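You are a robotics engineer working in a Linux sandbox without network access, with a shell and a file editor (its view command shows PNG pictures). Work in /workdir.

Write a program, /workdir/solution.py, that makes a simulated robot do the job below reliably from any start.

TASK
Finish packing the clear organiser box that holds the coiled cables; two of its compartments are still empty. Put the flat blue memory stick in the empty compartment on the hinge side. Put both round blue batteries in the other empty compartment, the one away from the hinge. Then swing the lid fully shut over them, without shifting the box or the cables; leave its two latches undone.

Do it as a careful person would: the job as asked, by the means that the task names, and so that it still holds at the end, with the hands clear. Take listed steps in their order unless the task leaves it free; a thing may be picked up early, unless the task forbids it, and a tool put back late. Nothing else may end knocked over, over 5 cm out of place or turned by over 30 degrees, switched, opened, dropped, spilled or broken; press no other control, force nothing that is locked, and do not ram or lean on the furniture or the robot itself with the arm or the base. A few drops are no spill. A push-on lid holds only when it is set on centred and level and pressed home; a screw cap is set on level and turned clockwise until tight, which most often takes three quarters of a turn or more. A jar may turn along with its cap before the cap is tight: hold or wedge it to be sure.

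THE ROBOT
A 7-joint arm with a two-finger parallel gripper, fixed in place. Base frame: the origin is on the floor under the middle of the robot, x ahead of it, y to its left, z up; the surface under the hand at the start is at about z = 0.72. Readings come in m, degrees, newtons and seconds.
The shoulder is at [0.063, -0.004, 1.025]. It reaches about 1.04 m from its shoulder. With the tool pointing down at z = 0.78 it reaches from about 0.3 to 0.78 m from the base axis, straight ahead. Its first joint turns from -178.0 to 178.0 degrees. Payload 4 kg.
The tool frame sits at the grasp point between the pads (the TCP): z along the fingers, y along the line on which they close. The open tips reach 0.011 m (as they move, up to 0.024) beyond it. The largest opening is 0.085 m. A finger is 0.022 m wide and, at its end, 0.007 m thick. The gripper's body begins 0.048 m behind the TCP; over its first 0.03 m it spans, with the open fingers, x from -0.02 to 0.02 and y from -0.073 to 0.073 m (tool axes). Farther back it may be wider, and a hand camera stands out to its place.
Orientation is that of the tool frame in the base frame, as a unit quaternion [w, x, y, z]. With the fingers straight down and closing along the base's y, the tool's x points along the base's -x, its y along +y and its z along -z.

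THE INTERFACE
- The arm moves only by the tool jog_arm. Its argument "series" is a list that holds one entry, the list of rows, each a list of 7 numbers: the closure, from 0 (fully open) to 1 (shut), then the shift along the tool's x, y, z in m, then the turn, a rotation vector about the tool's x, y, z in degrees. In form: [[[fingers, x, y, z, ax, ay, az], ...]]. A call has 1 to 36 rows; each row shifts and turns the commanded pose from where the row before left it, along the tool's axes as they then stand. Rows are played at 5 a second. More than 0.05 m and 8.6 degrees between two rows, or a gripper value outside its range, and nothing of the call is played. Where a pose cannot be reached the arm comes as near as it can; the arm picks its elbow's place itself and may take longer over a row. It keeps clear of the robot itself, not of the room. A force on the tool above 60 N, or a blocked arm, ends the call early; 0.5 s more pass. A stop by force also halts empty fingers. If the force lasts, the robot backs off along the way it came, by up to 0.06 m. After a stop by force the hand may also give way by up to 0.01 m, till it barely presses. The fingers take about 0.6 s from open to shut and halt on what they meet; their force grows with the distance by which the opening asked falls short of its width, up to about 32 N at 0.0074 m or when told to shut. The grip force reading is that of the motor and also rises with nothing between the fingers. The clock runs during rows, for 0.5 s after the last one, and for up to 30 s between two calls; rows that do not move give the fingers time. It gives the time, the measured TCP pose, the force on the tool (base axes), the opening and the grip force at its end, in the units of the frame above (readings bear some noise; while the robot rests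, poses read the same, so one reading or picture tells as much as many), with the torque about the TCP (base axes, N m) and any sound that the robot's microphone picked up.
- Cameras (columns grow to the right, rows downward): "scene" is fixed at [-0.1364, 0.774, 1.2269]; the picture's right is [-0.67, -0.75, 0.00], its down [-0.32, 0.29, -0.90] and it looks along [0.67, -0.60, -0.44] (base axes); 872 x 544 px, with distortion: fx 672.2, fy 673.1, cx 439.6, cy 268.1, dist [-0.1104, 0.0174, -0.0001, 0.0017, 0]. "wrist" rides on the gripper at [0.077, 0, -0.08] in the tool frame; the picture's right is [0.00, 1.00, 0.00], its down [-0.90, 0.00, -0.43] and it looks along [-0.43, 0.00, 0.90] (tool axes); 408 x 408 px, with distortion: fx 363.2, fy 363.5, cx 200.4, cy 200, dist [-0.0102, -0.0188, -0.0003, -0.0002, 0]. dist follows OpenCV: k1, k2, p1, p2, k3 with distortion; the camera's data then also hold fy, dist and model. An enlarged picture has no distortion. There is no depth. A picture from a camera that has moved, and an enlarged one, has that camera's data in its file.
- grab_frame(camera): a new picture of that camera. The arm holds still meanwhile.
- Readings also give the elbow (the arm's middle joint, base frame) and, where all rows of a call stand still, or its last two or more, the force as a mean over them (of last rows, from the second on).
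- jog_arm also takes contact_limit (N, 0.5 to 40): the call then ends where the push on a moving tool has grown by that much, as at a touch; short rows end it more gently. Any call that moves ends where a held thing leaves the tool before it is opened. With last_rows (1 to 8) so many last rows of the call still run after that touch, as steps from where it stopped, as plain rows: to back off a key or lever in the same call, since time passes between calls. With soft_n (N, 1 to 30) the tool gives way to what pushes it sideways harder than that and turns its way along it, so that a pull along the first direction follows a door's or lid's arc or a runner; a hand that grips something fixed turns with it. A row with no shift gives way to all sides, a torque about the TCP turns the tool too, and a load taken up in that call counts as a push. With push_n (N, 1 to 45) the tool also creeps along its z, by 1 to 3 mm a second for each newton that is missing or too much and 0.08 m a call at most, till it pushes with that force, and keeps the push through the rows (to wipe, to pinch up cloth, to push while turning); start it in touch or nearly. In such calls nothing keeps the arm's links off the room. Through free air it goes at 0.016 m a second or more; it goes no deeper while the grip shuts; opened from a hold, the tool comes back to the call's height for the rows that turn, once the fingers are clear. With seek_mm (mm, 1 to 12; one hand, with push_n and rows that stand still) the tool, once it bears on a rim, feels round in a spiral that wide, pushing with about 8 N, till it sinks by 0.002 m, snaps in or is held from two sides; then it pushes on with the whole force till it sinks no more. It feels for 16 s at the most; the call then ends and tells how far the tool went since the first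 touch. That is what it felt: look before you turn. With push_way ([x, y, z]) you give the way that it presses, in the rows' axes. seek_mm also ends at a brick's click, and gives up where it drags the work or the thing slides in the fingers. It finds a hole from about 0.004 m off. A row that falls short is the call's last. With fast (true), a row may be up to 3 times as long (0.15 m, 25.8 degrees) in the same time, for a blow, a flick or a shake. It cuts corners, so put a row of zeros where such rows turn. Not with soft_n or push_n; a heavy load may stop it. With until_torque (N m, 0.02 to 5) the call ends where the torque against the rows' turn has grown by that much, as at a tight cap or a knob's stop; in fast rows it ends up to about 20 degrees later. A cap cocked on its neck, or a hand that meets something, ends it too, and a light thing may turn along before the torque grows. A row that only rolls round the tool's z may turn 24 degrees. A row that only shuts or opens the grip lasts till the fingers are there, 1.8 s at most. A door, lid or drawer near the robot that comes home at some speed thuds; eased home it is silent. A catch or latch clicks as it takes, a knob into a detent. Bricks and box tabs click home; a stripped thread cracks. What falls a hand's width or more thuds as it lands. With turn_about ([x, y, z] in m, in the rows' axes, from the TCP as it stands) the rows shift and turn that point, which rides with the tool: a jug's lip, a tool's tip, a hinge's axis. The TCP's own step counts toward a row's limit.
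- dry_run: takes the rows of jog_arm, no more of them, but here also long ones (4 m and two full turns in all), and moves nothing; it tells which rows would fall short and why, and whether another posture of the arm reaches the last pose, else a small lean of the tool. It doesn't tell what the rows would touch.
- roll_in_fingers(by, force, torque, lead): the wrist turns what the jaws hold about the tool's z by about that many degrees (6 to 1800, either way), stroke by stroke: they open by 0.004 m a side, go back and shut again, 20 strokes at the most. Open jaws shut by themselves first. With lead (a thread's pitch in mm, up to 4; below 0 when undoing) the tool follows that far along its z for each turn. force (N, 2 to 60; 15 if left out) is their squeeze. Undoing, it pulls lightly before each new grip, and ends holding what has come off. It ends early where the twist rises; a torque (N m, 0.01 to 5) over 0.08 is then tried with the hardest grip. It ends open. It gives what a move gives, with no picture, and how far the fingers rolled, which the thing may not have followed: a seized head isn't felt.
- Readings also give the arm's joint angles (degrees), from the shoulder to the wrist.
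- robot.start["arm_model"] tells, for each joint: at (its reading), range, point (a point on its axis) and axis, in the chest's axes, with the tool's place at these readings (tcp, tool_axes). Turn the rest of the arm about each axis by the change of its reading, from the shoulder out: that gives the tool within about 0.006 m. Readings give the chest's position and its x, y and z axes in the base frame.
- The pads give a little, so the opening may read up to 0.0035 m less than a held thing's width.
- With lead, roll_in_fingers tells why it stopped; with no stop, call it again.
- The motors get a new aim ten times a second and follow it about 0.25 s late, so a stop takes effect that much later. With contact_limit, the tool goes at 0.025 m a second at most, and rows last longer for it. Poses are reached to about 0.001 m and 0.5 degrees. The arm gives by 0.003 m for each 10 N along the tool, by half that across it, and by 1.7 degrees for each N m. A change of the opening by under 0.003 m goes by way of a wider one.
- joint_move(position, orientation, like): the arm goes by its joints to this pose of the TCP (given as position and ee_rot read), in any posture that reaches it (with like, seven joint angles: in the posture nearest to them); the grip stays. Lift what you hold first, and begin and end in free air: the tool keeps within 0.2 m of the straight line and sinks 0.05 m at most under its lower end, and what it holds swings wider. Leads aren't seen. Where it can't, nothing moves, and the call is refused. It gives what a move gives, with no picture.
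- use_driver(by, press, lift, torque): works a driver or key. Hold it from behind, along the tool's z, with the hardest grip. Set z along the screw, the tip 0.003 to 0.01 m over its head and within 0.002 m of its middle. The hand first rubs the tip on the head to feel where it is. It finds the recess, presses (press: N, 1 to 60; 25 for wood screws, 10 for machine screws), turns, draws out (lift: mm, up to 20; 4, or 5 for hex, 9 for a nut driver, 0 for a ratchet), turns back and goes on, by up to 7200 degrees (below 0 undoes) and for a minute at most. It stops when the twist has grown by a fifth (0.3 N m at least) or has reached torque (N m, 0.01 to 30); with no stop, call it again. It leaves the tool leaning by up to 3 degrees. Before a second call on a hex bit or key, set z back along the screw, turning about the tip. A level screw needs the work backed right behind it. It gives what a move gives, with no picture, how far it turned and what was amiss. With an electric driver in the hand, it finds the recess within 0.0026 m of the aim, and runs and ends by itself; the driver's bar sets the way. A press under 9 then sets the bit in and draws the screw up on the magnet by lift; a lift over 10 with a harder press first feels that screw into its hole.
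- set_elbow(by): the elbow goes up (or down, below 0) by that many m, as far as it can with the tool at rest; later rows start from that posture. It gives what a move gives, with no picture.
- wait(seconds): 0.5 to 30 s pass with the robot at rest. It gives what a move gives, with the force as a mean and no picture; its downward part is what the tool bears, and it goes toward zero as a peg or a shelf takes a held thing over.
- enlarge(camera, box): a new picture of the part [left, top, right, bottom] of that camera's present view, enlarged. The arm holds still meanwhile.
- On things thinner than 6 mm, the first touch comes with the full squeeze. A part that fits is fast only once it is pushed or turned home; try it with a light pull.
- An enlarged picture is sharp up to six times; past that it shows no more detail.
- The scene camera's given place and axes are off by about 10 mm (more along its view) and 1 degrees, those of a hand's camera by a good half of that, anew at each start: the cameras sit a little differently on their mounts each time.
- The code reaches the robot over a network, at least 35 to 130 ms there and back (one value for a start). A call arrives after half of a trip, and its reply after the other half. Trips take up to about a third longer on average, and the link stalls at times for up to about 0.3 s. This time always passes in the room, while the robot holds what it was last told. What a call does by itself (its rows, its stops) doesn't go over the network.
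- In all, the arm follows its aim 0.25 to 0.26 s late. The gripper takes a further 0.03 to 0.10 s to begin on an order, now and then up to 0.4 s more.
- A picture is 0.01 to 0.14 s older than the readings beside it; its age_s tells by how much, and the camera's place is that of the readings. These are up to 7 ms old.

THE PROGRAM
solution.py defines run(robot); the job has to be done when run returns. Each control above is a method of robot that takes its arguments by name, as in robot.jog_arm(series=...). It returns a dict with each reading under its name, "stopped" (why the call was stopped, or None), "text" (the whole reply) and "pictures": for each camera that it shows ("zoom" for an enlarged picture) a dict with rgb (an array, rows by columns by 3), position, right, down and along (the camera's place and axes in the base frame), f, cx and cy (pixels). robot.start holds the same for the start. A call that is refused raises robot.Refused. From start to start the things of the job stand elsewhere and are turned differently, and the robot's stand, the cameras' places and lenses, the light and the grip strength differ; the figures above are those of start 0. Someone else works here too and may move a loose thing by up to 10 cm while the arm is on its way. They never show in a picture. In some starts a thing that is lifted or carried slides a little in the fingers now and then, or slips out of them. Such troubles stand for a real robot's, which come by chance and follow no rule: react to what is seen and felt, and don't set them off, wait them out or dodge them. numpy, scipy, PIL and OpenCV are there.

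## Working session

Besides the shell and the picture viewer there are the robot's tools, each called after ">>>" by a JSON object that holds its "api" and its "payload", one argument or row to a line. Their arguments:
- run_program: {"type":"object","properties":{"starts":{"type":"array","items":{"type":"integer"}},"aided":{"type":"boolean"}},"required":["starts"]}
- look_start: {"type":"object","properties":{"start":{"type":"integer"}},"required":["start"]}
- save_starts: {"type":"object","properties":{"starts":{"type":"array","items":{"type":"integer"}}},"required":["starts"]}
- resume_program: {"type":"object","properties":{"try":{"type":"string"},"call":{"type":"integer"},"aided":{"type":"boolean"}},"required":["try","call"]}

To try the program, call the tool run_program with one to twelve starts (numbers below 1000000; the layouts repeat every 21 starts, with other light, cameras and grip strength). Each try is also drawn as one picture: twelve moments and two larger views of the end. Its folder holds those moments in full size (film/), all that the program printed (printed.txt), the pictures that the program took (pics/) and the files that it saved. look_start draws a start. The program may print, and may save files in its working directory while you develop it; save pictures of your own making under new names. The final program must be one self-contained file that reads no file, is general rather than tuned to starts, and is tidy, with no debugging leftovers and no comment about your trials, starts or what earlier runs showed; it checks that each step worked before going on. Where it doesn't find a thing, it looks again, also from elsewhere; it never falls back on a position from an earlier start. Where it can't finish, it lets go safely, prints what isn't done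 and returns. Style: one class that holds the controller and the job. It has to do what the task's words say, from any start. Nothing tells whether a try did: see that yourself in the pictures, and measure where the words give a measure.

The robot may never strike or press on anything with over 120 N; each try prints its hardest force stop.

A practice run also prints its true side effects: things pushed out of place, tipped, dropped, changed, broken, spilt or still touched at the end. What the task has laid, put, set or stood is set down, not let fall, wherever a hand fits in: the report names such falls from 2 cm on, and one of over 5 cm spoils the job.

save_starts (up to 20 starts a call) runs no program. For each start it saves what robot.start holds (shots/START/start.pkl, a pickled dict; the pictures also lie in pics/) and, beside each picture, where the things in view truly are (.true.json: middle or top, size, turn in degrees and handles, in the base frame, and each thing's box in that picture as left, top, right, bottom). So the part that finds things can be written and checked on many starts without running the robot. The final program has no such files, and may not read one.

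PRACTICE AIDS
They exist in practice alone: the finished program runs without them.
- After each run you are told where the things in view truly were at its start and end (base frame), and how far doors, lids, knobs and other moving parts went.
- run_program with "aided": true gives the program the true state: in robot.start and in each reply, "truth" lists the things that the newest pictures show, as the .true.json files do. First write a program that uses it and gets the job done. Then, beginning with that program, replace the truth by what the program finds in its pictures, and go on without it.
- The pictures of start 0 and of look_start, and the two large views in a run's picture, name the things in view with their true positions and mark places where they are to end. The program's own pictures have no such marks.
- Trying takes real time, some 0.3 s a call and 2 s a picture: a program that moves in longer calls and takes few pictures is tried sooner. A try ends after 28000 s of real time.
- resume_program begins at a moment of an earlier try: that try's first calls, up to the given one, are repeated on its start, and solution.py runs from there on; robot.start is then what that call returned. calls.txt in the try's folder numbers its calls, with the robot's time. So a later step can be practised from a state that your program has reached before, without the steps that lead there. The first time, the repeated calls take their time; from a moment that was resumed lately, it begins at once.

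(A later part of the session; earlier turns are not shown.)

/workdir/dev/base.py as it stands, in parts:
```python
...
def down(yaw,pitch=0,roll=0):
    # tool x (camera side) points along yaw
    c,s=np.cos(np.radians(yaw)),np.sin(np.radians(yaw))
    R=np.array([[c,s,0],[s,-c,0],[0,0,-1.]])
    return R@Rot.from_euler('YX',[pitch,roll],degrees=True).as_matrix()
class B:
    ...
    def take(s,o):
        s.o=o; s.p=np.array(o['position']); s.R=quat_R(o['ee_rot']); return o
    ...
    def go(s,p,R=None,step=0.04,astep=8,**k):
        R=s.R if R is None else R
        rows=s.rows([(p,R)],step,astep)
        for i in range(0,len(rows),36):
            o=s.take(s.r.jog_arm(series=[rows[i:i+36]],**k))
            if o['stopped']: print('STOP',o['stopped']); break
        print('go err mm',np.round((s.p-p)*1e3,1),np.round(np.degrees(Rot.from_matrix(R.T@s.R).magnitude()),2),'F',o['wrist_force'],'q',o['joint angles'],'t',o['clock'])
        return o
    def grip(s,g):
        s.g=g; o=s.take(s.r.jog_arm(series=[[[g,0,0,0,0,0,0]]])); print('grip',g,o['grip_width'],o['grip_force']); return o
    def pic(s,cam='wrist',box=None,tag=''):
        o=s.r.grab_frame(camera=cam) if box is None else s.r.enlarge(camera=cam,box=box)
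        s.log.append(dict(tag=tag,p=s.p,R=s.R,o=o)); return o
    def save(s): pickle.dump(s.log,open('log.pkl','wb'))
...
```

View /workdir/v/a.png

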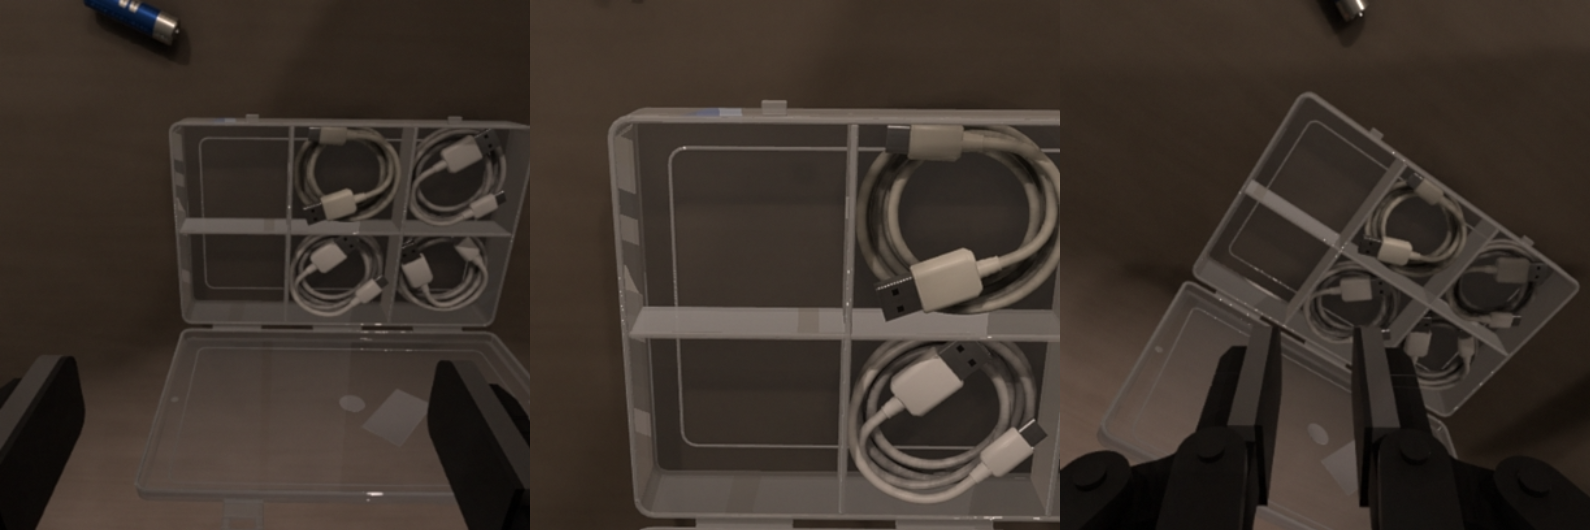

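```bash
cd /workdir; cat >> dev/base.py <<'EOF'
    def polar(s,p,R):
        v=np.array(p[:2])-[0.06,0]; az=np.arctan2(v[1],v[0])
        Rr=Rot.from_rotvec([0,0,-az]).as_matrix()@R
        z=Rr[:,2]; ax=np.cross([0,0,-1.],z); n=np.linalg.norm(ax)
        sw=ax/n*np.arctan2(n,-z[2]) if n>1e-9 else np.zeros(3)
        x=Rot.from_rotvec(-sw).apply(Rr[:,0])
        return np.array([az,np.hypot(*v),p[2],sw[0],sw[1],np.arctan2(x[1],x[0])])
    def unpolar(s,u):
        p=np.array([0.06+u[1]*np.cos(u[0]),u[1]*np.sin(u[0]),u[2]])
        return p,Rot.from_rotvec([0,0,u[0]]).as_matrix()@Rot.from_rotvec([u[3],u[4],0]).as_matrix()@down(np.degrees(u[5]))
    def travel(s,p,R):
        a,b=s.polar(s.p,s.R),s.polar(p,R)
        q7=np.radians(s.o['joint angles'][6])
        a[5]+=2*np.pi*np.round((q7-a[5])/(2*np.pi))
        P=[s.unpolar(a+(b-a)*t) for t in np.linspace(0,1,30)]
        L=sum(np.linalg.norm(P[i+1][0]-P[i][0]) for i in range(29)); A=sum(Rot.from_matrix(P[i][1].T@P[i+1][1]).magnitude() for i in range(29))
        n=int(max(1,np.ceil(L/0.04),np.ceil(np.degrees(A)/7.5)))
        rows=s.rows([s.unpolar(a+(b-a)*t) for t in np.linspace(0,1,n+1)[1:]],0.049,8.5)
        for i in range(0,len(rows),36):
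            o=s.take(s.r.jog_arm(series=[rows[i:i+36]]))
            if o['stopped']: print('STOP',o['stopped']); break
        print('tr err mm',np.round((s.p-p)*1e3,1),np.round(np.degrees(Rot.from_matrix(R.T@s.R).magnitude()),2),'tw',round(np.degrees(b[5])),'q',o['joint angles'],'t',o['clock'])
        return o
EOF
cat > dev/e2.py <<'EOF'
def run(robot):
    b=B(robot)
    b.travel([0.42,0.20,0.82],down(22))
    b.grip(0.78)
    b.pic('scene',box=[300,60,640,400]); 
    b.travel([0.42,0.20,0.82],down(112)); b.pic('scene',box=[300,60,640,400])
    b.grip(1.0)
    b.travel([0.2,0.53,0.95],down(0))
    b.go([0.2,0.53,0.875],down(0))
    piv=np.array([0.2,0.493,0.747])
    def lid():
        o=b.pic('scene',box=[300,140,600,420]); print('LID',[ (t['name'][:20],t.get('now'),t['centre']) for t in o['truth'] if 'lid' in t['name'] or 'latch' in t['name'] or t['name']=='clear organiser box'])
    lid()
    for y in (0.51,0.50,0.49,0.48):
        b.go([0.2,y,0.875],down(0),step=0.005); lid()
    b.r.wait(seconds=3); lid()
    for a in (70,60,50,40):
        r=0.11; t=np.radians(a)
        b.go(piv+[0,-r*np.cos(t)+0.012,r*np.sin(t)+0.024],down(0),step=0.005); lid()
    b.r.wait(seconds=3); lid()
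    b.save()
EOF
cat dev/base.py dev/e2.py > solution.py
```

```text
(no output)
```

>>> {"api": "run_program", "payload": {
  "starts": [3],
  "aided": true
}}

```text
start 3: the program ran to its end; ended at 34 s after 29 calls; force stops 0; side effects: none; picture: runs/004_start3/film.png
truly, at the start (base frame, m): usb stick middle [0.567, 0.332, 0.724], turned 74.0 degrees; organiser box back right compartment top [0.267, 0.459, 0.722], turned 0.0 degrees; aa battery middle [0.32, 0.309, 0.727], turned -24.0 degrees; organiser box front right compartment top [0.267, 0.396, 0.722], turned 0.0 degrees; aa battery middle [0.501, 0.534, 0.727], turned 43.0 degrees; organiser box lid middle [0.2, 0.497, 0.813], turned to 87.7 degrees (shut 0.0, open 200.0); marker pen middle [0.3, 0.237, 0.729], turned 0.0 degrees; coiled ivory cable small plug middle [0.21, 0.371, 0.734], turned -92.0 degrees; coiled ivory cable wide plug middle [0.206, 0.414, 0.734], turned -71.0 degrees; coiled ivory cable middle [0.198, 0.395, 0.727]; back middle coiled white cable wide plug middle [0.206, 0.445, 0.735], turned 132.0 degrees; clear organiser box middle [0.2, 0.425, 0.733], turned 0.0 degrees
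truly, at the end (base frame, m): usb stick middle [0.567, 0.332, 0.724], turned 74.0 degrees; organiser box back right compartment top [0.267, 0.459, 0.722], turned 0.0 degrees; aa battery middle [0.32, 0.309, 0.727], turned -24.0 degrees; organiser box front right compartment top [0.267, 0.396, 0.722], turned 0.0 degrees; aa battery middle [0.501, 0.534, 0.727], turned 43.0 degrees; organiser box lid middle [0.2, 0.427, 0.753], turned to -0.0 degrees (shut 0.0, open 200.0); coiled ivory cable wide plug middle [0.206, 0.414, 0.734], turned -71.0 degrees; back middle coiled white cable wide plug middle [0.206, 0.445, 0.735], turned 132.0 degrees; clear organiser box middle [0.2, 0.425, 0.733], turned 0.0 degrees; back middle coiled white cable small plug middle [0.18, 0.47, 0.738], turned 131.0 degrees; coiled ivory cable middle [0.198, 0.395, 0.727]; coiled ivory cable small plug middle [0.21, 0.371, 0.734], turned -92.0 degrees; back middle coiled white cable middle [0.202, 0.461, 0.727]; back left coiled white cable wide plug middle [0.151, 0.455, 0.734], turned -151.0 degrees; left organiser box latch middle [0.144, 0.353, 0.75], turned to 88.0 degrees (shut 0.0, open 110.0); right organiser box latch middle [0.256, 0.353, 0.75], turned to 88.0 degrees (shut 0.0, open 110.0)
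truly, parts that move: organiser box lid turns from 0 (shut) to 200 (open) degrees: 87.7 at the start, -0 to 87.7 on the way, -0 at the end; right bench drawer slides from 0 (shut) to 360 (open) mm: 0 at the start, 0 to 0 on the way, 0 at the end; left organiser box latch turns from 0 (shut) to 110 (open) degrees: 88 at the start, 88 to 88 on the way, 88 at the end; right organiser box latch turns from 0 (shut) to 110 (open) degrees: 88 at the start, 88 to 88 on the way, 88 at the end
20.8, 84.4, -15.2, 58.7, -62.8] t 16.8
LID [('organiser box lid', 87.7, [0.2, 0.497, 0.813]), ('left organiser box l', 88.0, [0.144, 0.491, 0.887]), ('right organiser box ', 88.0, [0.256, 0.491, 0.887]), ('clear organiser box', None, [0.2, 0.425, 0.733])]
go err mm [0.4 0.2 1.3] 0.28 F [-1.1, -0.5, 0.0] q [86.4, 38.4, 20.5, 86.2, -15.0, 58.3, -61.9] t 18.1
LID [('organiser box lid', 83.2, [0.2, 0.492, 0.813]), ('right organiser box ', 88.0, [0.256, 0.48, 0.886]), ('left organiser box l', 88.0, [0.144, 0.48, 0.886]), ('clear organiser box', None, [0.2, 0.425, 0.733])]
go err mm [-0.3 -1.2  0.5] 0.26 F [-0.7, 0.4, -0.7] q [87.4, 37.4, 22.2, 88.7, -16.0, 57.1, -60.5] t 19.4
LID [('organiser box lid', 70.1, [0.2, 0.477, 0.811]), ('left organiser box l', 88.0, [0.144, 0.448, 0.879]), ('right organiser box ', 88.0, [0.256, 0.449, 0.879]), ('clear organiser box', None, [0.2, 0.425, 0.733])]
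go err mm [-0.5  0.   0.1] 0.38 F [-1.1, 0.9, -0.3] q [87.8, 36.3, 22.4, 91.0, -15.6, 55.6, -60.5] t 20.6
LID [('organiser box lid', -0.0, [0.2, 0.427, 0.753]), ('clear organiser box', None, [0.2, 0.425, 0.733])]
LID [('organiser box lid', -0.0, [0.2, 0.427, 0.753]), ('clear organiser box', None, [0.2, 0.425, 0.733])]
go err mm [ 0.  -0.3  0.8] 0.34 F [0.6, -0.2, -0.1] q [87.2, 35.2, 22.2, 93.2, -15.6, 54.9, -59.8] t 25.6
LID [('organiser box lid', -0.0, [0.2, 0.427, 0.753]), ('clear organiser box', None, [0.2, 0.425, 0.733])]
go err mm [-0.2  0.7 -0.5] 0.34 F [0.1, 1.3, -0.5] q [87.3, 34.1, 22.2, 97.4, -15.4, 51.4, -59.1] t 27.2
LID [('organiser box lid', -0.0, [0.2, 0.427, 0.753]), ('clear organiser box', None, [0.2, 0.425, 0.733])]
go err mm [ 0.6 -0.4  0.5] 0.43 F [-0.2, 0.3, -0.3] q [86.2, 33.4, 21.4, 100.9, -15.8, 48.7, -57.1] t 28.7
LID [('organiser box lid', -0.0, [0.2, 0.427, 0.753]), ('clear organiser box', None, [0.2, 0.425, 0.733]), ('right organiser box ', 88.0, [0.256, 0.353, 0.75]), ('left organiser box l', 88.0, [0.144, 0.353, 0.75])]
go err mm [-1.   0.1 -0.5] 0.43 F [0.5, 0.4, -1.0] q [86.2, 33.4, 21.2, 104.7, -16.2, 44.7, -56.9] t 30.3
LID [('organiser box lid', -0.0, [0.2, 0.427, 0.753]), ('clear organiser box', None, [0.2, 0.425, 0.733]), ('left organiser box l', 88.0, [0.144, 0.353, 0.75]), ('right organiser box ', 88.0, [0.256, 0.353, 0.75])]
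LID [('organiser box lid', -0.0, [0.2, 0.427, 0.753]), ('clear organiser box', None, [0.2, 0.425, 0.733]), ('left organiser box l', 88.0, [0.144, 0.353, 0.75]), ('right organiser box ', 88.0, [0.256, 0.353, 0.75])]
```

```bash
cd /workdir; head -9 runs/004_start3/printed.txt | cut -c1-200; python3 -c "
import pickle,numpy as np,cv2
L=pickle.load(open('runs/004_start3/log.pkl','rb'))
ims=[list(l['o']['pictures'].values())[0]['rgb'] for l in L]
g=lambda a:(255*(a/255.)**0.55).astype('uint8')
a=np.vstack([np.hstack([g(ims[i]) for i in (0,1)]),np.hstack([g(ims[i]) for i in (5,7)])])
cv2.imwrite('v/a.png',a[...,::-1])
"
```

```text
tr err mm [-0.1  0.  -0.6] 0.25 tw -7 q [41.7, 32.7, 18.0, 111.6, -15.4, 38.0, 7.8] t 5.1
grip 0.78 0.0184 0.0
tr err mm [0.  0.  0.5] 0.14 tw 83 q [23.4, 32.4, -7.7, 110.9, 6.7, 37.1, 76.7] t 9.4
grip 1.0 0.0 20.9
tr err mm [-2.3 -0.2 -3.1] 0.6 tw -75 q [87.6, 37.2, 22.3, 74.1, -13.9, 70.9, -64.7] t 14.2
go err mm [ 0.5 -1.2  1.7] 0.43 F [-0.2, -0.2, 1.1] q [86.3, 41.7, 20.5, 79.5, -15.6, 61.8, -62.9] t 15.2
LID [('organiser box lid', 87.7, [0.2, 0.497, 0.813]), ('right organiser box ', 88.0, [0.256, 0.491, 0.887]), ('left organiser box l', 88.0, [0.144, 0.491, 0.887]), ('clear organiser box', None, [0.2,
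go err mm [-0.2  0.4 -0.5] 0.43 F [0.0, 0.0, 0.5] q [86.8, 39.5, 20.8, 84.4, -15.2, 58.7, -62.8] t 16.8
LID [('organiser box lid', 87.7, [0.2, 0.497, 0.813]), ('left organiser box l', 88.0, [0.144, 0.491, 0.887]), ('right organiser box ', 88.0, [0.256, 0.491, 0.887]), ('clear organiser box', None, [0.2,
```

View /workdir/v/a.png

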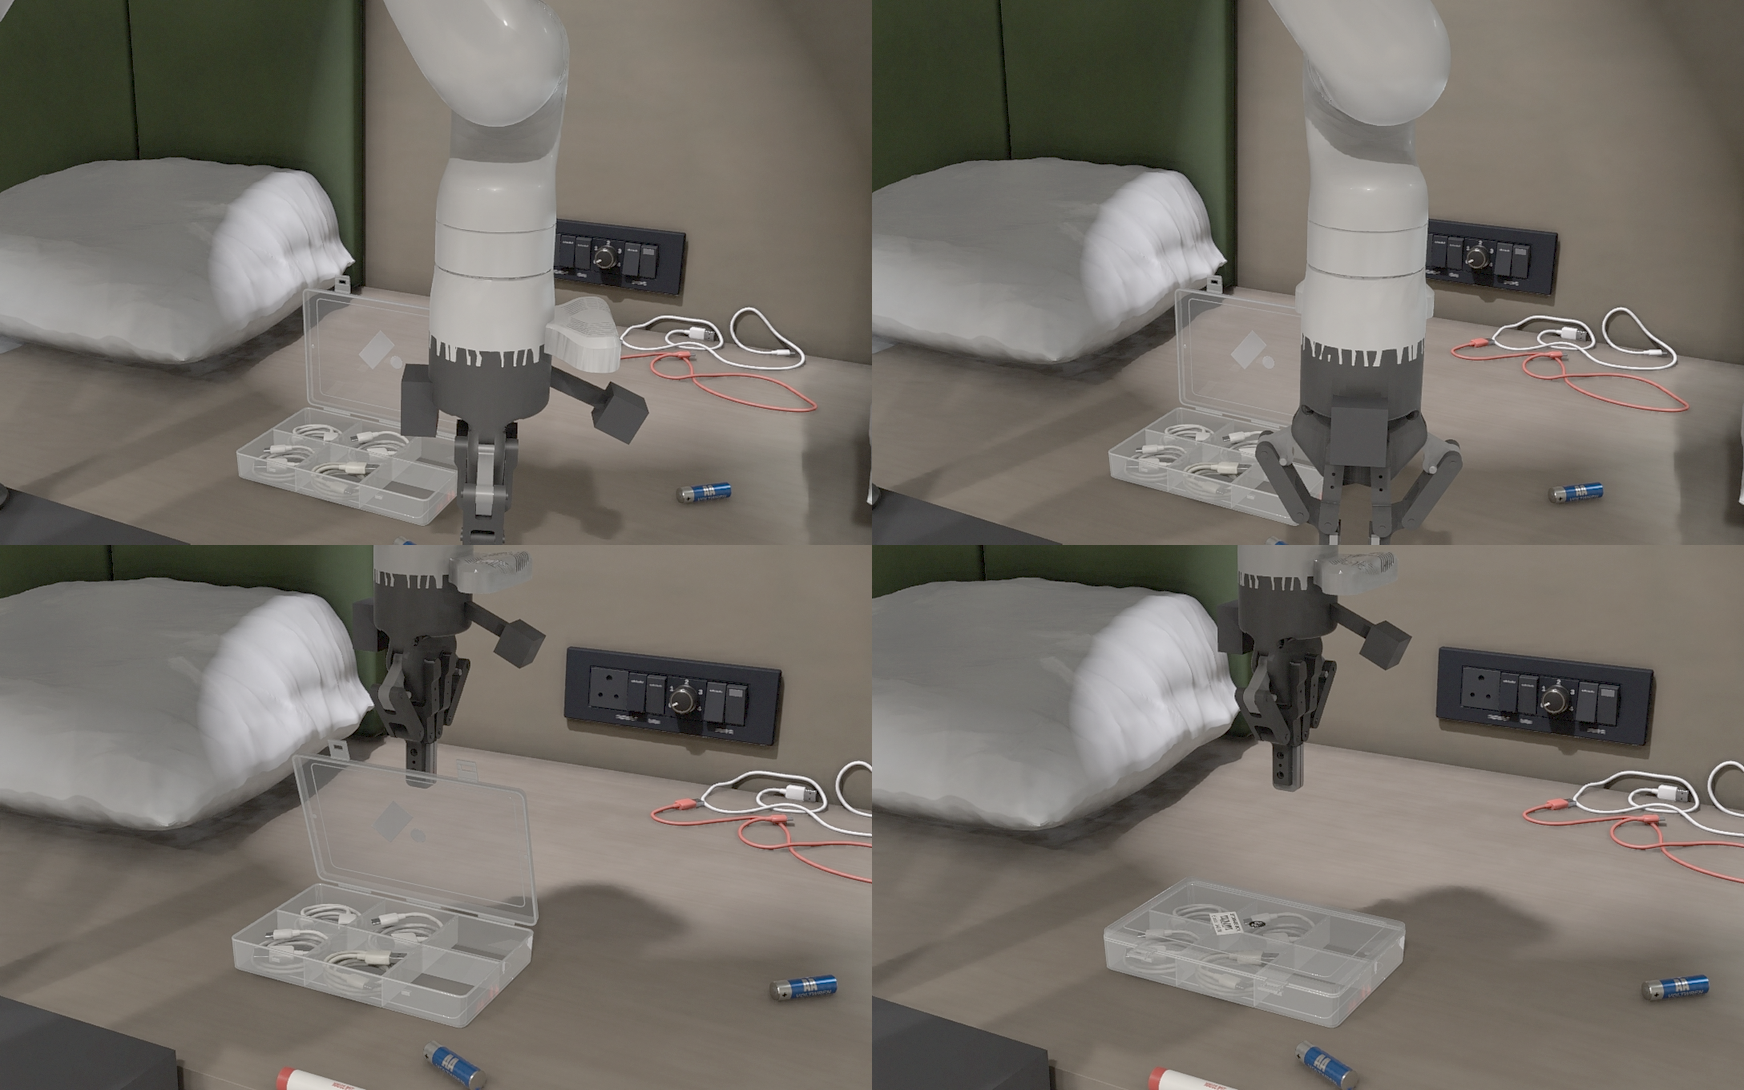

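```bash
cd /workdir; cat > dev/e3.py <<'EOF'
import json
def campose(target,dist,yaw,lean):
    R=down(yaw,lean)
    al=R@np.array([-0.4315,0,0.9021])
    return np.array(target)-dist*al-R@np.array([0.077,0,-0.08]),R
def run(robot):
    b=B(robot)
    T=robot.start['truth']
    comp={t['name']:t for t in T}
    cb=np.array(comp['organiser box back right compartment']['top']); yaw=comp['organiser box back right compartment']['yaw']
    Rb=Rot.from_euler('z',yaw,degrees=True).as_matrix()
    c=cb-Rb@np.array([0.067,0.0313,0]); c[2]=0.74
    def settle(): b.take(robot.jog_arm(series=[[[0,0,0,0,0,0,0]]*2]))
    for az in (25,55,85):
        t=[0.06+0.58*np.cos(np.radians(az)),0.58*np.sin(np.radians(az)),0.72]
        b.travel(*campose(t,0.53,az,25.5)); settle(); b.pic(tag='survey')
    az=np.degrees(np.arctan2(c[1],c[0]-0.06))
    for tw,lean,d in ((-130,0,0.31),(-60,12,0.30),(0,25,0.31),(60,0,0.31),(130,12,0.31)):
        b.travel(*campose(c,d,az+tw,lean)); settle(); b.pic(box=[20,20,388,388],tag='box')
    for t in T:
        if t['name'] in('usb stick','aa battery'):
            c=np.array(t['centre']); az=np.degrees(np.arctan2(c[1],c[0]-0.06))
            r=np.hypot(c[1],c[0]-0.06)
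            b.travel(*campose(c,0.32,az,25.5 if r>0.45 else 10)); settle(); b.pic(tag='obj'); b.pic(box=[140,140,260,260],tag='objz')
    b.log.append(dict(tag='start',o=robot.start))
    b.save()
EOF
cat dev/base.py dev/e3.py | sed "s/^        print('tr err/        if np.linalg.norm(s.p-p)>0.006: print('tr err/" > solution.py; python3 -c "
exec(open('solution.py').read()); print(down(0,25.5))"
```

```text
[[ 0.90258528  0.          0.4305111 ]
 [ 0.         -1.          0.        ]
 [ 0.4305111   0.         -0.90258528]]
```

>>> {"api": "run_program", "payload": {
  "starts": [0,1,2,3,4,5,6,7,8,9,10],
  "aided": true
}}

```text
start 0: the program ran to its end; ended at 50 s after 36 calls; force stops 0; side effects: none; picture: runs/005_start0/film.png
truly, at the start (base frame, m): usb stick middle [0.31, 0.378, 0.724], turned -145.0 degrees; organiser box back right compartment top [0.413, 0.501, 0.722], turned -45.0 degrees; aa battery middle [0.448, 0.305, 0.727], turned -39.0 degrees; organiser box front right compartment top [0.369, 0.456, 0.722], turned -45.0 degrees; aa battery middle [0.651, 0.091, 0.727], turned -74.0 degrees; organiser box lid middle [0.393, 0.575, 0.813], turned to 87.8 degrees (shut 0.0, open 200.0); right organiser box latch middle [0.428, 0.532, 0.887], turned to 88.0 degrees (shut 0.0, open 110.0); marker pen middle [0.28, 0.321, 0.729], turned -45.0 degrees; left organiser box latch middle [0.349, 0.611, 0.887], turned to 88.0 degrees (shut 0.0, open 110.0); coiled ivory cable small plug middle [0.312, 0.479, 0.733], turned -136.0 degrees; coiled ivory cable wide plug middle [0.339, 0.512, 0.734], turned -115.0 degrees; back middle coiled white cable wide plug middle [0.375, 0.524, 0.741], turned 141.0 degrees; coiled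 ivory cable middle [0.319, 0.505, 0.727]; clear organiser box middle [0.342, 0.525, 0.733], turned -45.0 degrees; back middle coiled white cable middle [0.367, 0.549, 0.727]; front left coiled white cable wide plug middle [0.262, 0.541, 0.734], turned 75.0 degrees
truly, at the end (base frame, m): usb stick middle [0.31, 0.378, 0.724], turned -145.0 degrees; organiser box back right compartment top [0.413, 0.501, 0.722], turned -45.0 degrees; aa battery middle [0.448, 0.305, 0.727], turned -39.0 degrees; organiser box front right compartment top [0.369, 0.456, 0.722], turned -45.0 degrees; aa battery middle [0.651, 0.091, 0.727], turned -74.0 degrees; organiser box lid middle [0.393, 0.575, 0.813], turned to 87.8 degrees (shut 0.0, open 200.0); right white pillow middle [0.944, 0.229, 0.794]
truly, parts that move: organiser box lid turns from 0 (shut) to 200 (open) degrees: 87.8 at the start, 87.8 to 87.8 on the way, 87.8 at the end; right organiser box latch turns from 0 (shut) to 110 (open) degrees: 88 at the start, 88 to 88 on the way, 88 at the end; left organiser box latch turns from 0 (shut) to 110 (open) degrees: 88 at the start, 88 to 88 on the way, 88 at the end

start 1: the program ran to its end; ended at 46 s after 36 calls; force stops 0; side effects: none; picture: runs/005_start1/film.png
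truly, at the start (base frame, m): usb stick middle [0.607, 0.372, 0.724], turned -152.0 degrees; organiser box back right compartment top [0.228, 0.547, 0.722], turned 0.0 degrees; aa battery middle [0.366, 0.404, 0.727], turned -161.0 degrees; organiser box front right compartment top [0.228, 0.484, 0.722], turned 0.0 degrees; aa battery middle [0.512, 0.429, 0.727], turned 33.0 degrees; organiser box lid middle [0.161, 0.585, 0.813], turned to 87.8 degrees (shut 0.0, open 200.0); marker pen middle [0.261, 0.325, 0.729], turned 0.0 degrees; right organiser box latch middle [0.217, 0.579, 0.887], turned to 88.0 degrees (shut 0.0, open 110.0); left organiser box latch middle [0.105, 0.579, 0.887], turned to 88.0 degrees (shut 0.0, open 110.0)
truly, at the end (base frame, m): usb stick middle [0.607, 0.372, 0.724], turned -152.0 degrees; organiser box back right compartment top [0.228, 0.547, 0.722], turned 0.0 degrees; aa battery middle [0.366, 0.404, 0.727], turned -161.0 degrees; organiser box front right compartment top [0.228, 0.484, 0.722], turned 0.0 degrees; aa battery middle [0.512, 0.429, 0.727], turned 33.0 degrees; organiser box lid middle [0.161, 0.585, 0.813], turned to 87.8 degrees (shut 0.0, open 200.0); marker pen middle [0.261, 0.325, 0.729], turned 0.0 degrees; right organiser box latch middle [0.217, 0.579, 0.887], turned to 88.0 degrees (shut 0.0, open 110.0); coiled ivory cable small plug middle [0.169, 0.459, 0.736], turned -95.0 degrees; coiled ivory cable wide plug middle [0.168, 0.502, 0.735], turned -70.0 degrees; coiled ivory cable middle [0.16, 0.483, 0.727]; back middle coiled white cable wide plug middle [0.164, 0.533, 0.734], turned 131.0 degrees; clear organiser box middle [0.161, 0.513, 0.733], turned 0.0 degrees; back middle coiled white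 cable middle [0.164, 0.549, 0.728]; left organiser box latch middle [0.105, 0.579, 0.887], turned to 88.0 degrees (shut 0.0, open 110.0); back middle coiled white cable small plug middle [0.141, 0.559, 0.735], turned 132.0 degrees
truly, parts that move: organiser box lid turns from 0 (shut) to 200 (open) degrees: 87.8 at the start, 87.8 to 87.8 on the way, 87.8 at the end; right organiser box latch turns from 0 (shut) to 110 (open) degrees: 88 at the start, 88 to 88 on the way, 88 at the end; left organiser box latch turns from 0 (shut) to 110 (open) degrees: 88 at the start, 88 to 88 on the way, 88 at the end

start 2: the program ran to its end; ended at 44 s after 36 calls; force stops 0; side effects: none; picture: runs/005_start2/film.png
truly, at the start (base frame, m): usb stick middle [0.597, 0.071, 0.724], turned 1.0 degrees; organiser box back right compartment top [0.547, 0.335, 0.722], turned -90.0 degrees; aa battery middle [0.662, 0.138, 0.727], turned -87.0 degrees; organiser box front right compartment top [0.484, 0.335, 0.722], turned -90.0 degrees; aa battery middle [0.425, 0.22, 0.727], turned 26.0 degrees; organiser box lid middle [0.585, 0.402, 0.813], turned to 87.7 degrees (shut 0.0, open 200.0); right organiser box latch middle [0.579, 0.346, 0.887], turned to 88.0 degrees (shut 0.0, open 110.0); marker pen middle [0.325, 0.302, 0.729], turned -90.0 degrees; left organiser box latch middle [0.579, 0.458, 0.887], turned to 88.0 degrees (shut 0.0, open 110.0)
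truly, at the end (base frame, m): usb stick middle [0.597, 0.071, 0.724], turned 1.0 degrees; organiser box back right compartment top [0.547, 0.335, 0.722], turned -90.0 degrees; aa battery middle [0.662, 0.138, 0.727], turned -87.0 degrees; organiser box front right compartment top [0.484, 0.335, 0.722], turned -90.0 degrees; aa battery middle [0.425, 0.22, 0.727], turned 26.0 degrees; organiser box lid middle [0.585, 0.402, 0.813], turned to 87.7 degrees (shut 0.0, open 200.0); right organiser box latch middle [0.579, 0.346, 0.887], turned to 88.0 degrees (shut 0.0, open 110.0); marker pen middle [0.325, 0.302, 0.729], turned -90.0 degrees; coiled ivory cable small plug middle [0.46, 0.392, 0.733], turned 176.0 degrees; coiled ivory cable wide plug middle [0.503, 0.402, 0.747], turned -135.0 degrees; left organiser box latch middle [0.579, 0.458, 0.887], turned to 88.0 degrees (shut 0.0, open 110.0); coiled ivory cable middle [0.483, 0.402, 0.727]; back middle coiled white cable wide plug middle [0.533, 0.397, 0.734], turned 41.0 degrees; clear organiser box middle [0.513, 0.402, 0.733], turned -90.0 degrees; back middle coiled white cable middle [0.549, 0.399, 0.728]; back middle coiled white cable small plug middle [0.56, 0.421, 0.734], turned 38.0 degrees
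truly, parts that move: organiser box lid turns from 0 (shut) to 200 (open) degrees: 87.7 at the start, 87.7 to 87.7 on the way, 87.7 at the end; right organiser box latch turns from 0 (shut) to 110 (open) degrees: 88 at the start, 88 to 88 on the way, 88 at the end; left organiser box latch turns from 0 (shut) to 110 (open) degrees: 88 at the start, 88 to 88 on the way, 88 at the end; right bench drawer slides from 0 (shut) to 360 (open) mm: 0 at the start, 0 to 0 on the way, 0 at the end

start 3: the program ran to its end; ended at 46 s after 36 calls; force stops 0; side effects: none; picture: runs/005_start3/film.png
truly, at the start (base frame, m): usb stick middle [0.567, 0.332, 0.724], turned 74.0 degrees; organiser box back right compartment top [0.267, 0.459, 0.722], turned 0.0 degrees; aa battery middle [0.32, 0.309, 0.727], turned -24.0 degrees; organiser box front right compartment top [0.267, 0.396, 0.722], turned 0.0 degrees; aa battery middle [0.501, 0.534, 0.727], turned 43.0 degrees; organiser box lid middle [0.2, 0.497, 0.813], turned to 87.7 degrees (shut 0.0, open 200.0); marker pen middle [0.3, 0.237, 0.729], turned 0.0 degrees; coiled ivory cable small plug middle [0.21, 0.371, 0.734], turned -92.0 degrees; coiled ivory cable wide plug middle [0.206, 0.414, 0.734], turned -71.0 degrees; coiled ivory cable middle [0.198, 0.395, 0.727]; back middle coiled white cable wide plug middle [0.206, 0.445, 0.735], turned 132.0 degrees; clear organiser box middle [0.2, 0.425, 0.733], turned 0.0 degrees
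truly, at the end (base frame, m): usb stick middle [0.567, 0.332, 0.724], turned 74.0 degrees; organiser box back right compartment top [0.267, 0.459, 0.722], turned 0.0 degrees; aa battery middle [0.32, 0.309, 0.727], turned -24.0 degrees; organiser box front right compartment top [0.267, 0.396, 0.722], turned 0.0 degrees; aa battery middle [0.501, 0.534, 0.727], turned 43.0 degrees; organiser box lid middle [0.2, 0.497, 0.813], turned to 87.7 degrees (shut 0.0, open 200.0); back middle coiled white cable wide plug middle [0.206, 0.445, 0.735], turned 132.0 degrees; back middle coiled white cable middle [0.202, 0.461, 0.727]; coiled ivory cable wide plug middle [0.206, 0.414, 0.734], turned -71.0 degrees; clear organiser box middle [0.2, 0.425, 0.733], turned 0.0 degrees; right bench drawer middle [0.549, 0.444, 0.593], slid to 0.0 (shut 0.0, open 0.36); back middle coiled white cable small plug middle [0.18, 0.47, 0.739], turned 132.0 degrees; coiled ivory cable small plug middle [0.21, 0.371, 0.734], turned -92.0 degrees; coiled ivory cable middle [0.198, 0.395, 0.727]; marker pen middle [0.3, 0.237, 0.729], turned 0.0 degrees; back left coiled white cable wide plug middle [0.151, 0.455, 0.734], turned -151.0 degrees
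truly, parts that move: organiser box lid turns from 0 (shut) to 200 (open) degrees: 87.7 at the start, 87.7 to 87.7 on the way, 87.7 at the end; right organiser box latch turns from 0 (shut) to 110 (open) degrees: 88 at the start, 88 to 88 on the way, 88 at the end; left organiser box latch turns from 0 (shut) to 110 (open) degrees: 88 at the start, 88 to 88 on the way, 88 at the end; right bench drawer slides from 0 (shut) to 360 (open) mm: 0 at the start, 0 to 0 on the way, 0 at the end

start 4: the program ran to its end; ended at 47 s after 36 calls; force stops 0; side effects: none; picture: runs/005_start4/film.png
truly, at the start (base frame, m): usb stick middle [0.224, 0.463, 0.724], turned 138.0 degrees; organiser box back right compartment top [0.084, 0.546, 0.722], turned 0.0 degrees; aa battery middle [0.236, 0.634, 0.727], turned -84.0 degrees; organiser box front right compartment top [0.084, 0.483, 0.722], turned 0.0 degrees; aa battery middle [0.489, 0.37, 0.727], turned 160.0 degrees; organiser box lid middle [0.017, 0.585, 0.813], turned to 87.9 degrees (shut 0.0, open 200.0)
truly, at the end (base frame, m): usb stick middle [0.224, 0.463, 0.724], turned 138.0 degrees; organiser box back right compartment top [0.084, 0.546, 0.722], turned 0.0 degrees; aa battery middle [0.236, 0.634, 0.727], turned -84.0 degrees; organiser box front right compartment top [0.084, 0.483, 0.722], turned 0.0 degrees; aa battery middle [0.489, 0.37, 0.727], turned 160.0 degrees; organiser box lid middle [0.017, 0.585, 0.813], turned to 87.9 degrees (shut 0.0, open 200.0); right bench drawer middle [0.499, 0.444, 0.593], slid to 0.0 (shut 0.0, open 0.36); marker pen middle [0.117, 0.325, 0.729], turned 0.0 degrees
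truly, parts that move: organiser box lid turns from 0 (shut) to 200 (open) degrees: 87.9 at the start, 87.9 to 87.9 on the way, 87.9 at the end; right organiser box latch turns from 0 (shut) to 110 (open) degrees: 88 at the start, 88 to 88 on the way, 88 at the end; left organiser box latch turns from 0 (shut) to 110 (open) degrees: 88 at the start, 88 to 88 on the way, 88 at the end; right bench drawer slides from 0 (shut) to 360 (open) mm: 0 at the start, 0 to 0 on the way, 0 at the end

start 5: the program ran to its end; ended at 49 s after 36 calls; force stops 0; side effects: none; picture: runs/005_start5/film.png
truly, at the start (base frame, m): usb stick middle [0.417, 0.361, 0.724], turned -131.0 degrees; organiser box back right compartment top [0.123, 0.596, 0.722], turned 0.0 degrees; aa battery middle [0.122, 0.683, 0.727], turned -84.0 degrees; organiser box front right compartment top [0.123, 0.533, 0.722], turned 0.0 degrees; aa battery middle [0.49, 0.352, 0.727], turned -76.0 degrees; organiser box lid middle [0.056, 0.635, 0.813], turned to 87.9 degrees (shut 0.0, open 200.0); marker pen middle [0.156, 0.375, 0.729], turned 0.0 degrees; right organiser box latch middle [0.112, 0.629, 0.887], turned to 88.0 degrees (shut 0.0, open 110.0); coiled ivory cable small plug middle [0.066, 0.509, 0.734], turned -92.0 degrees
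truly, at the end (base frame, m): usb stick middle [0.417, 0.361, 0.724], turned -131.0 degrees; organiser box back right compartment top [0.123, 0.596, 0.722], turned 0.0 degrees; aa battery middle [0.122, 0.683, 0.727], turned -84.0 degrees; organiser box front right compartment top [0.123, 0.533, 0.722], turned 0.0 degrees; aa battery middle [0.49, 0.352, 0.727], turned -76.0 degrees; organiser box lid middle [0.056, 0.635, 0.813], turned to 87.9 degrees (shut 0.0, open 200.0); marker pen middle [0.156, 0.375, 0.729], turned 0.0 degrees
truly, parts that move: organiser box lid turns from 0 (shut) to 200 (open) degrees: 87.9 at the start, 87.9 to 87.9 on the way, 87.9 at the end; right organiser box latch turns from 0 (shut) to 110 (open) degrees: 88 at the start, 88 to 88 on the way, 88 at the end; left organiser box latch turns from 0 (shut) to 110 (open) degrees: 88 at the start, 88 to 88 on the way, 88 at the end

start 6: the program ran to its end; ended at 45 s after 36 calls; force stops 0; side effects: none; picture: runs/005_start6/film.png
truly, at the start (base frame, m): usb stick middle [0.639, 0.359, 0.724], turned -139.0 degrees; organiser box back right compartment top [0.267, 0.527, 0.722], turned 0.0 degrees; aa battery middle [0.353, 0.378, 0.727], turned -129.0 degrees; organiser box front right compartment top [0.267, 0.464, 0.722], turned 0.0 degrees; aa battery middle [0.585, 0.561, 0.727], turned -118.0 degrees; organiser box lid middle [0.2, 0.565, 0.813], turned to 87.7 degrees (shut 0.0, open 200.0); marker pen middle [0.3, 0.305, 0.729], turned 0.0 degrees; right organiser box latch middle [0.256, 0.559, 0.887], turned to 88.0 degrees (shut 0.0, open 110.0); coiled ivory cable small plug middle [0.209, 0.439, 0.736], turned -94.0 degrees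; left organiser box latch middle [0.144, 0.559, 0.887], turned to 88.0 degrees (shut 0.0, open 110.0); coiled ivory cable wide plug middle [0.205, 0.481, 0.734], turned -68.0 degrees; coiled ivory cable middle [0.198, 0.463, 0.727]; clear organiser box middle [0.2, 0.493, 0.733], turned 0.0 degrees; back middle coiled white cable wide plug middle [0.203, 0.513, 0.734], turned 130.0 degrees; front left coiled white cable wide plug middle [0.133, 0.449, 0.734], turned 123.0 degrees; back middle coiled white cable middle [0.203, 0.529, 0.728]
truly, at the end (base frame, m): usb stick middle [0.639, 0.359, 0.724], turned -139.0 degrees; organiser box back right compartment top [0.267, 0.527, 0.722], turned 0.0 degrees; aa battery middle [0.353, 0.378, 0.727], turned -129.0 degrees; organiser box front right compartment top [0.267, 0.464, 0.722], turned 0.0 degrees; aa battery middle [0.585, 0.561, 0.727], turned -118.0 degrees; organiser box lid middle [0.2, 0.565, 0.813], turned to 87.7 degrees (shut 0.0, open 200.0); right organiser box latch middle [0.256, 0.559, 0.887], turned to 88.0 degrees (shut 0.0, open 110.0); marker pen middle [0.3, 0.305, 0.729], turned 0.0 degrees; back middle coiled white cable wide plug middle [0.203, 0.513, 0.734], turned 130.0 degrees; coiled ivory cable wide plug middle [0.205, 0.481, 0.734], turned -68.0 degrees; back middle coiled white cable middle [0.203, 0.529, 0.728]; coiled ivory cable small plug middle [0.209, 0.439, 0.736], turned -94.0 degrees; clear organiser box middle [0.2, 0.493, 0.733], turned 0.0 degrees; left organiser box latch middle [0.144, 0.559, 0.887], turned to 88.0 degrees (shut 0.0, open 110.0); coiled ivory cable middle [0.198, 0.463, 0.727]; back middle coiled white cable small plug middle [0.18, 0.538, 0.734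], turned 131.0 degrees
truly, parts that move: organiser box lid turns from 0 (shut) to 200 (open) degrees: 87.7 at the start, 87.7 to 87.7 on the way, 87.7 at the end; right organiser box latch turns from 0 (shut) to 110 (open) degrees: 88 at the start, 88 to 88 on the way, 88 at the end; left organiser box latch turns from 0 (shut) to 110 (open) degrees: 88 at the start, 88 to 88 on the way, 88 at the end

start 7: the program ran to its end; ended at 46 s after 36 calls; force stops 0; side effects: none; picture: runs/005_start7/film.png
truly, at the start (base frame, m): usb stick middle [0.49, 0.55, 0.724], turned 3.0 degrees; organiser box back right compartment top [0.217, 0.598, 0.722], turned 0.0 degrees; aa battery middle [0.356, 0.531, 0.727], turned -27.0 degrees; organiser box front right compartment top [0.217, 0.536, 0.722], turned 0.0 degrees; aa battery middle [0.586, 0.468, 0.727], turned 51.0 degrees; organiser box lid middle [0.15, 0.637, 0.813], turned to 87.9 degrees (shut 0.0, open 200.0); marker pen middle [0.25, 0.377, 0.729], turned 0.0 degrees; right organiser box latch middle [0.206, 0.631, 0.887], turned to 88.0 degrees (shut 0.0, open 110.0); coiled ivory cable small plug middle [0.161, 0.511, 0.735], turned -92.0 degrees; left organiser box latch middle [0.094, 0.631, 0.887], turned to 88.0 degrees (shut 0.0, open 110.0); coiled ivory cable middle [0.147, 0.534, 0.727]; coiled ivory cable wide plug middle [0.156, 0.553, 0.734], turned -68.0 degrees
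truly, at the end (base frame, m): usb stick middle [0.49, 0.55, 0.724], turned 3.0 degrees; organiser box back right compartment top [0.217, 0.598, 0.722], turned 0.0 degrees; aa battery middle [0.356, 0.531, 0.727], turned -27.0 degrees; organiser box front right compartment top [0.217, 0.536, 0.722], turned 0.0 degrees; aa battery middle [0.586, 0.468, 0.727], turned 51.0 degrees; organiser box lid middle [0.15, 0.637, 0.813], turned to 87.9 degrees (shut 0.0, open 200.0); right bench drawer middle [0.499, 0.544, 0.593], slid to 0.0 (shut 0.0, open 0.36); marker pen middle [0.25, 0.377, 0.729], turned 0.0 degrees; right organiser box latch middle [0.206, 0.631, 0.887], turned to 88.0 degrees (shut 0.0, open 110.0)
truly, parts that move: organiser box lid turns from 0 (shut) to 200 (open) degrees: 87.9 at the start, 87.9 to 87.9 on the way, 87.9 at the end; right organiser box latch turns from 0 (shut) to 110 (open) degrees: 88 at the start, 88 to 88 on the way, 88 at the end; left organiser box latch turns from 0 (shut) to 110 (open) degrees: 88 at the start, 88 to 88 on the way, 88 at the end; right bench drawer slides from 0 (shut) to 360 (open) mm: 0 at the start, 0 to 0 on the way, 0 at the end

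start 8: the program ran to its end; ended at 45 s after 36 calls; force stops 0; side effects: none; picture: runs/005_start8/film.png
truly, at the start (base frame, m): usb stick middle [0.285, 0.392, 0.724], turned 79.0 degrees; organiser box back right compartment top [0.267, 0.56, 0.722], turned 0.0 degrees; aa battery middle [0.386, 0.438, 0.727], turned 163.0 degrees; organiser box front right compartment top [0.267, 0.497, 0.722], turned 0.0 degrees; aa battery middle [0.725, 0.515, 0.727], turned -147.0 degrees; organiser box lid middle [0.2, 0.598, 0.813], turned to 87.6 degrees (shut 0.0, open 200.0); marker pen middle [0.3, 0.338, 0.729], turned 0.0 degrees
truly, at the end (base frame, m): usb stick middle [0.285, 0.392, 0.724], turned 79.0 degrees; organiser box back right compartment top [0.267, 0.56, 0.722], turned 0.0 degrees; aa battery middle [0.386, 0.438, 0.727], turned 163.0 degrees; organiser box front right compartment top [0.267, 0.497, 0.722], turned 0.0 degrees; aa battery middle [0.725, 0.515, 0.727], turned -147.0 degrees; organiser box lid middle [0.2, 0.598, 0.813], turned to 87.6 degrees (shut 0.0, open 200.0); right bench drawer middle [0.549, 0.494, 0.593], slid to 0.0 (shut 0.0, open 0.36); right white pillow middle [0.956, 0.78, 0.794]
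truly, parts that move: organiser box lid turns from 0 (shut) to 200 (open) degrees: 87.6 at the start, 87.6 to 87.6 on the way, 87.6 at the end; right organiser box latch turns from 0 (shut) to 110 (open) degrees: 88 at the start, 88 to 88 on the way, 88 at the end; left organiser box latch turns from 0 (shut) to 110 (open) degrees: 88 at the start, 88 to 88 on the way, 88 at the end; right bench drawer slides from 0 (shut) to 360 (open) mm: 0 at the start, 0 to 0 on the way, 0 at the end
tr err mm [-6.1 -0.5  0.2] 0.22 tw 0 q [32.2, 59.4, -21.3, 36.6, 21.7, 61.0, -8.0] t 43.9

start 9: the program ran to its end; ended at 47 s after 36 calls; force stops 0; side effects: none; picture: runs/005_start9/film.png
truly, at the start (base frame, m): usb stick middle [0.626, 0.295, 0.724], turned 176.0 degrees; organiser box back right compartment top [0.359, 0.596, 0.722], turned 0.0 degrees; aa battery middle [0.344, 0.441, 0.727], turned -113.0 degrees; organiser box front right compartment top [0.359, 0.534, 0.722], turned 0.0 degrees; aa battery middle [0.539, 0.445, 0.727], turned 3.0 degrees; organiser box lid middle [0.292, 0.635, 0.813], turned to 88.0 degrees (shut 0.0, open 200.0); marker pen middle [0.392, 0.375, 0.729], turned 0.0 degrees
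truly, at the end (base frame, m): usb stick middle [0.626, 0.295, 0.724], turned 176.0 degrees; organiser box back right compartment top [0.359, 0.596, 0.722], turned 0.0 degrees; aa battery middle [0.344, 0.441, 0.727], turned -113.0 degrees; organiser box front right compartment top [0.359, 0.534, 0.722], turned 0.0 degrees; aa battery middle [0.539, 0.445, 0.727], turned 3.0 degrees; organiser box lid middle [0.292, 0.635, 0.813], turned to 88.0 degrees (shut 0.0, open 200.0); marker pen middle [0.392, 0.375, 0.729], turned 0.0 degrees; right organiser box latch middle [0.348, 0.629, 0.887], turned to 88.0 degrees (shut 0.0, open 110.0); coiled ivory cable small plug middle [0.302, 0.509, 0.735], turned -92.0 degrees; coiled ivory cable wide plug middle [0.296, 0.55, 0.734], turned -66.0 degrees; coiled ivory cable middle [0.289, 0.532, 0.727]; back middle coiled white cable wide plug middle [0.299, 0.584, 0.735], turned 134.0 degrees; clear organiser box middle [0.292, 0.563, 0.733], turned 0.0 degrees; left organiser box latch middle [0.236, 0.629, 0.887], turned to 88.0 degrees (shut 0.0, open 110.0); back middle coiled white cable middle [0.294, 0.599, 0.728]; back middle coiled white cable small plug middle [0.273, 0.609, 0.739], turned 129.0 degrees
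truly, parts that move: organiser box lid turns from 0 (shut) to 200 (open) degrees: 88 at the start, 88 to 88 on the way, 88 at the end; right organiser box latch turns from 0 (shut) to 110 (open) degrees: 88 at the start, 88 to 88 on the way, 88 at the end; left organiser box latch turns from 0 (shut) to 110 (open) degrees: 88 at the start, 88 to 88 on the way, 88 at the end; right bench drawer slides from 0 (shut) to 360 (open) mm: 0 at the start, 0 to 0 on the way, 0 at the end
tr err mm [-1.6  4.6 -3.7] 0.42 tw -126 q [65.4, 41.3, 4.0, 66.3, -3.1, 72.2, -123.6] t 18.6

start 10: the program ran to its end; ended at 46 s after 36 calls; force stops 0; side effects: none; picture: runs/005_start10/film.png
truly, at the start (base frame, m): usb stick middle [0.329, 0.29, 0.724], turned -177.0 degrees; organiser box back right compartment top [0.351, 0.546, 0.722], turned 0.0 degrees; aa battery middle [0.432, 0.586, 0.727], turned 61.0 degrees; organiser box front right compartment top [0.351, 0.483, 0.722], turned 0.0 degrees; aa battery middle [0.431, 0.45, 0.727], turned -85.0 degrees; organiser box lid middle [0.284, 0.585, 0.813], turned to 87.8 degrees (shut 0.0, open 200.0); marker pen middle [0.384, 0.325, 0.729], turned 0.0 degrees; coiled ivory cable small plug middle [0.295, 0.459, 0.734], turned -91.0 degrees; coiled ivory cable wide plug middle [0.29, 0.501, 0.734], turned -68.0 degrees; coiled ivory cable middle [0.281, 0.482, 0.727]; clear organiser box middle [0.284, 0.513, 0.733], turned 0.0 degrees; back middle coiled white cable wide plug middle [0.291, 0.533, 0.736], turned 132.0 degrees; front left coiled white cable wide plug middle [0.216, 0.468, 0.734], turned 121.0 degrees; front left coiled white cable middle [0.219, 0.486, 0.727]; back middle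 coiled white cable middle [0.287, 0.549, 0.728]; back middle coiled white cable small plug middle [0.265, 0.558, 0.741], turned 131.0 degrees
truly, at the end (base frame, m): usb stick middle [0.329, 0.29, 0.724], turned -177.0 degrees; organiser box back right compartment top [0.351, 0.546, 0.722], turned 0.0 degrees; aa battery middle [0.432, 0.586, 0.727], turned 61.0 degrees; organiser box front right compartment top [0.351, 0.483, 0.722], turned 0.0 degrees; aa battery middle [0.431, 0.45, 0.727], turned -85.0 degrees; organiser box lid middle [0.284, 0.585, 0.813], turned to 87.8 degrees (shut 0.0, open 200.0); marker pen middle [0.384, 0.325, 0.729], turned 0.0 degrees; coiled ivory cable small plug middle [0.295, 0.459, 0.734], turned -91.0 degrees; coiled ivory cable wide plug middle [0.29, 0.501, 0.734], turned -68.0 degrees; coiled ivory cable middle [0.281, 0.482, 0.727]; back middle coiled white cable wide plug middle [0.291, 0.533, 0.736], turned 132.0 degrees; clear organiser box middle [0.284, 0.513, 0.733], turned 0.0 degrees; back middle coiled white cable middle [0.287, 0.549, 0.728]; back middle coiled white cable small plug middle [0.265, 0.558, 0.741], turned 131.0 degrees; front left coiled white cable wide plug middle [0.216, 0.468, 0.734], turned 121.0 degrees; front left coiled white cable middle [0.219, 0.486, 0.727]
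truly, parts that move: organiser box lid turns from 0 (shut) to 200 (open) degrees: 87.8 at the start, 87.8 to 87.8 on the way, 87.8 at the end; right organiser box latch turns from 0 (shut) to 110 (open) degrees: 88 at the start, 88 to 88 on the way, 88 at the end; left organiser box latch turns from 0 (shut) to 110 (open) degrees: 88 at the start, 88 to 88 on the way, 88 at the end
```

```bash
cd /workdir
cat > dev/data.py <<'EOF'
import pickle,numpy as np,cv2,glob
from scipy.spatial.transform import Rotation as Rot
def load(i):
    f=sorted(glob.glob(f'/workdir/runs/00[56]_start{i}/log.pkl'))[-1]
    L=pickle.load(open(f,'rb'))
    for l in L:
        if l['tag']!='start': l['pic']=list(l['o']['pictures'].values())[0]
    T=L[-1]['o']['truth']
    comp={t['name']:t for t in T}
    lid=comp['organiser box lid']; yaw=comp['organiser box back right compartment']['yaw']
    Rb=Rot.from_euler('z',yaw,degrees=True).as_matrix()
    cs=[np.array(comp['organiser box back right compartment']['top'])-Rb@[0.0668,0.0314,0],np.array(comp['organiser box front right compartment']['top'])-Rb@[0.0668,-0.0314,0],np.array(lid['pivot'])-Rb@[0,0.068,0]]
    c=np.mean(cs,0); c[2]=0.72
    return L,T,c,yaw
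def gam(a,g=0.6): return (255*(a/255.)**g).astype('uint8')
EOF
cd dev; python3 -c "
from data import *
ims=[]
for i in range(11):
    L,T,c,yaw=load(i)
    ims+=[cv2.resize(gam(l['pic']['rgb'][40:-40,40:-40]),(190,190),interpolation=cv2.INTER_AREA) for l in L if l['tag']=='objz']
ims+=[ims[0]*0]*3
m=np.vstack([np.hstack(ims[9*k:9*k+9]) for k in range(4)])
cv2.imwrite('../v/a.png',m[...,::-1])
"
```

```text
(no output)
```

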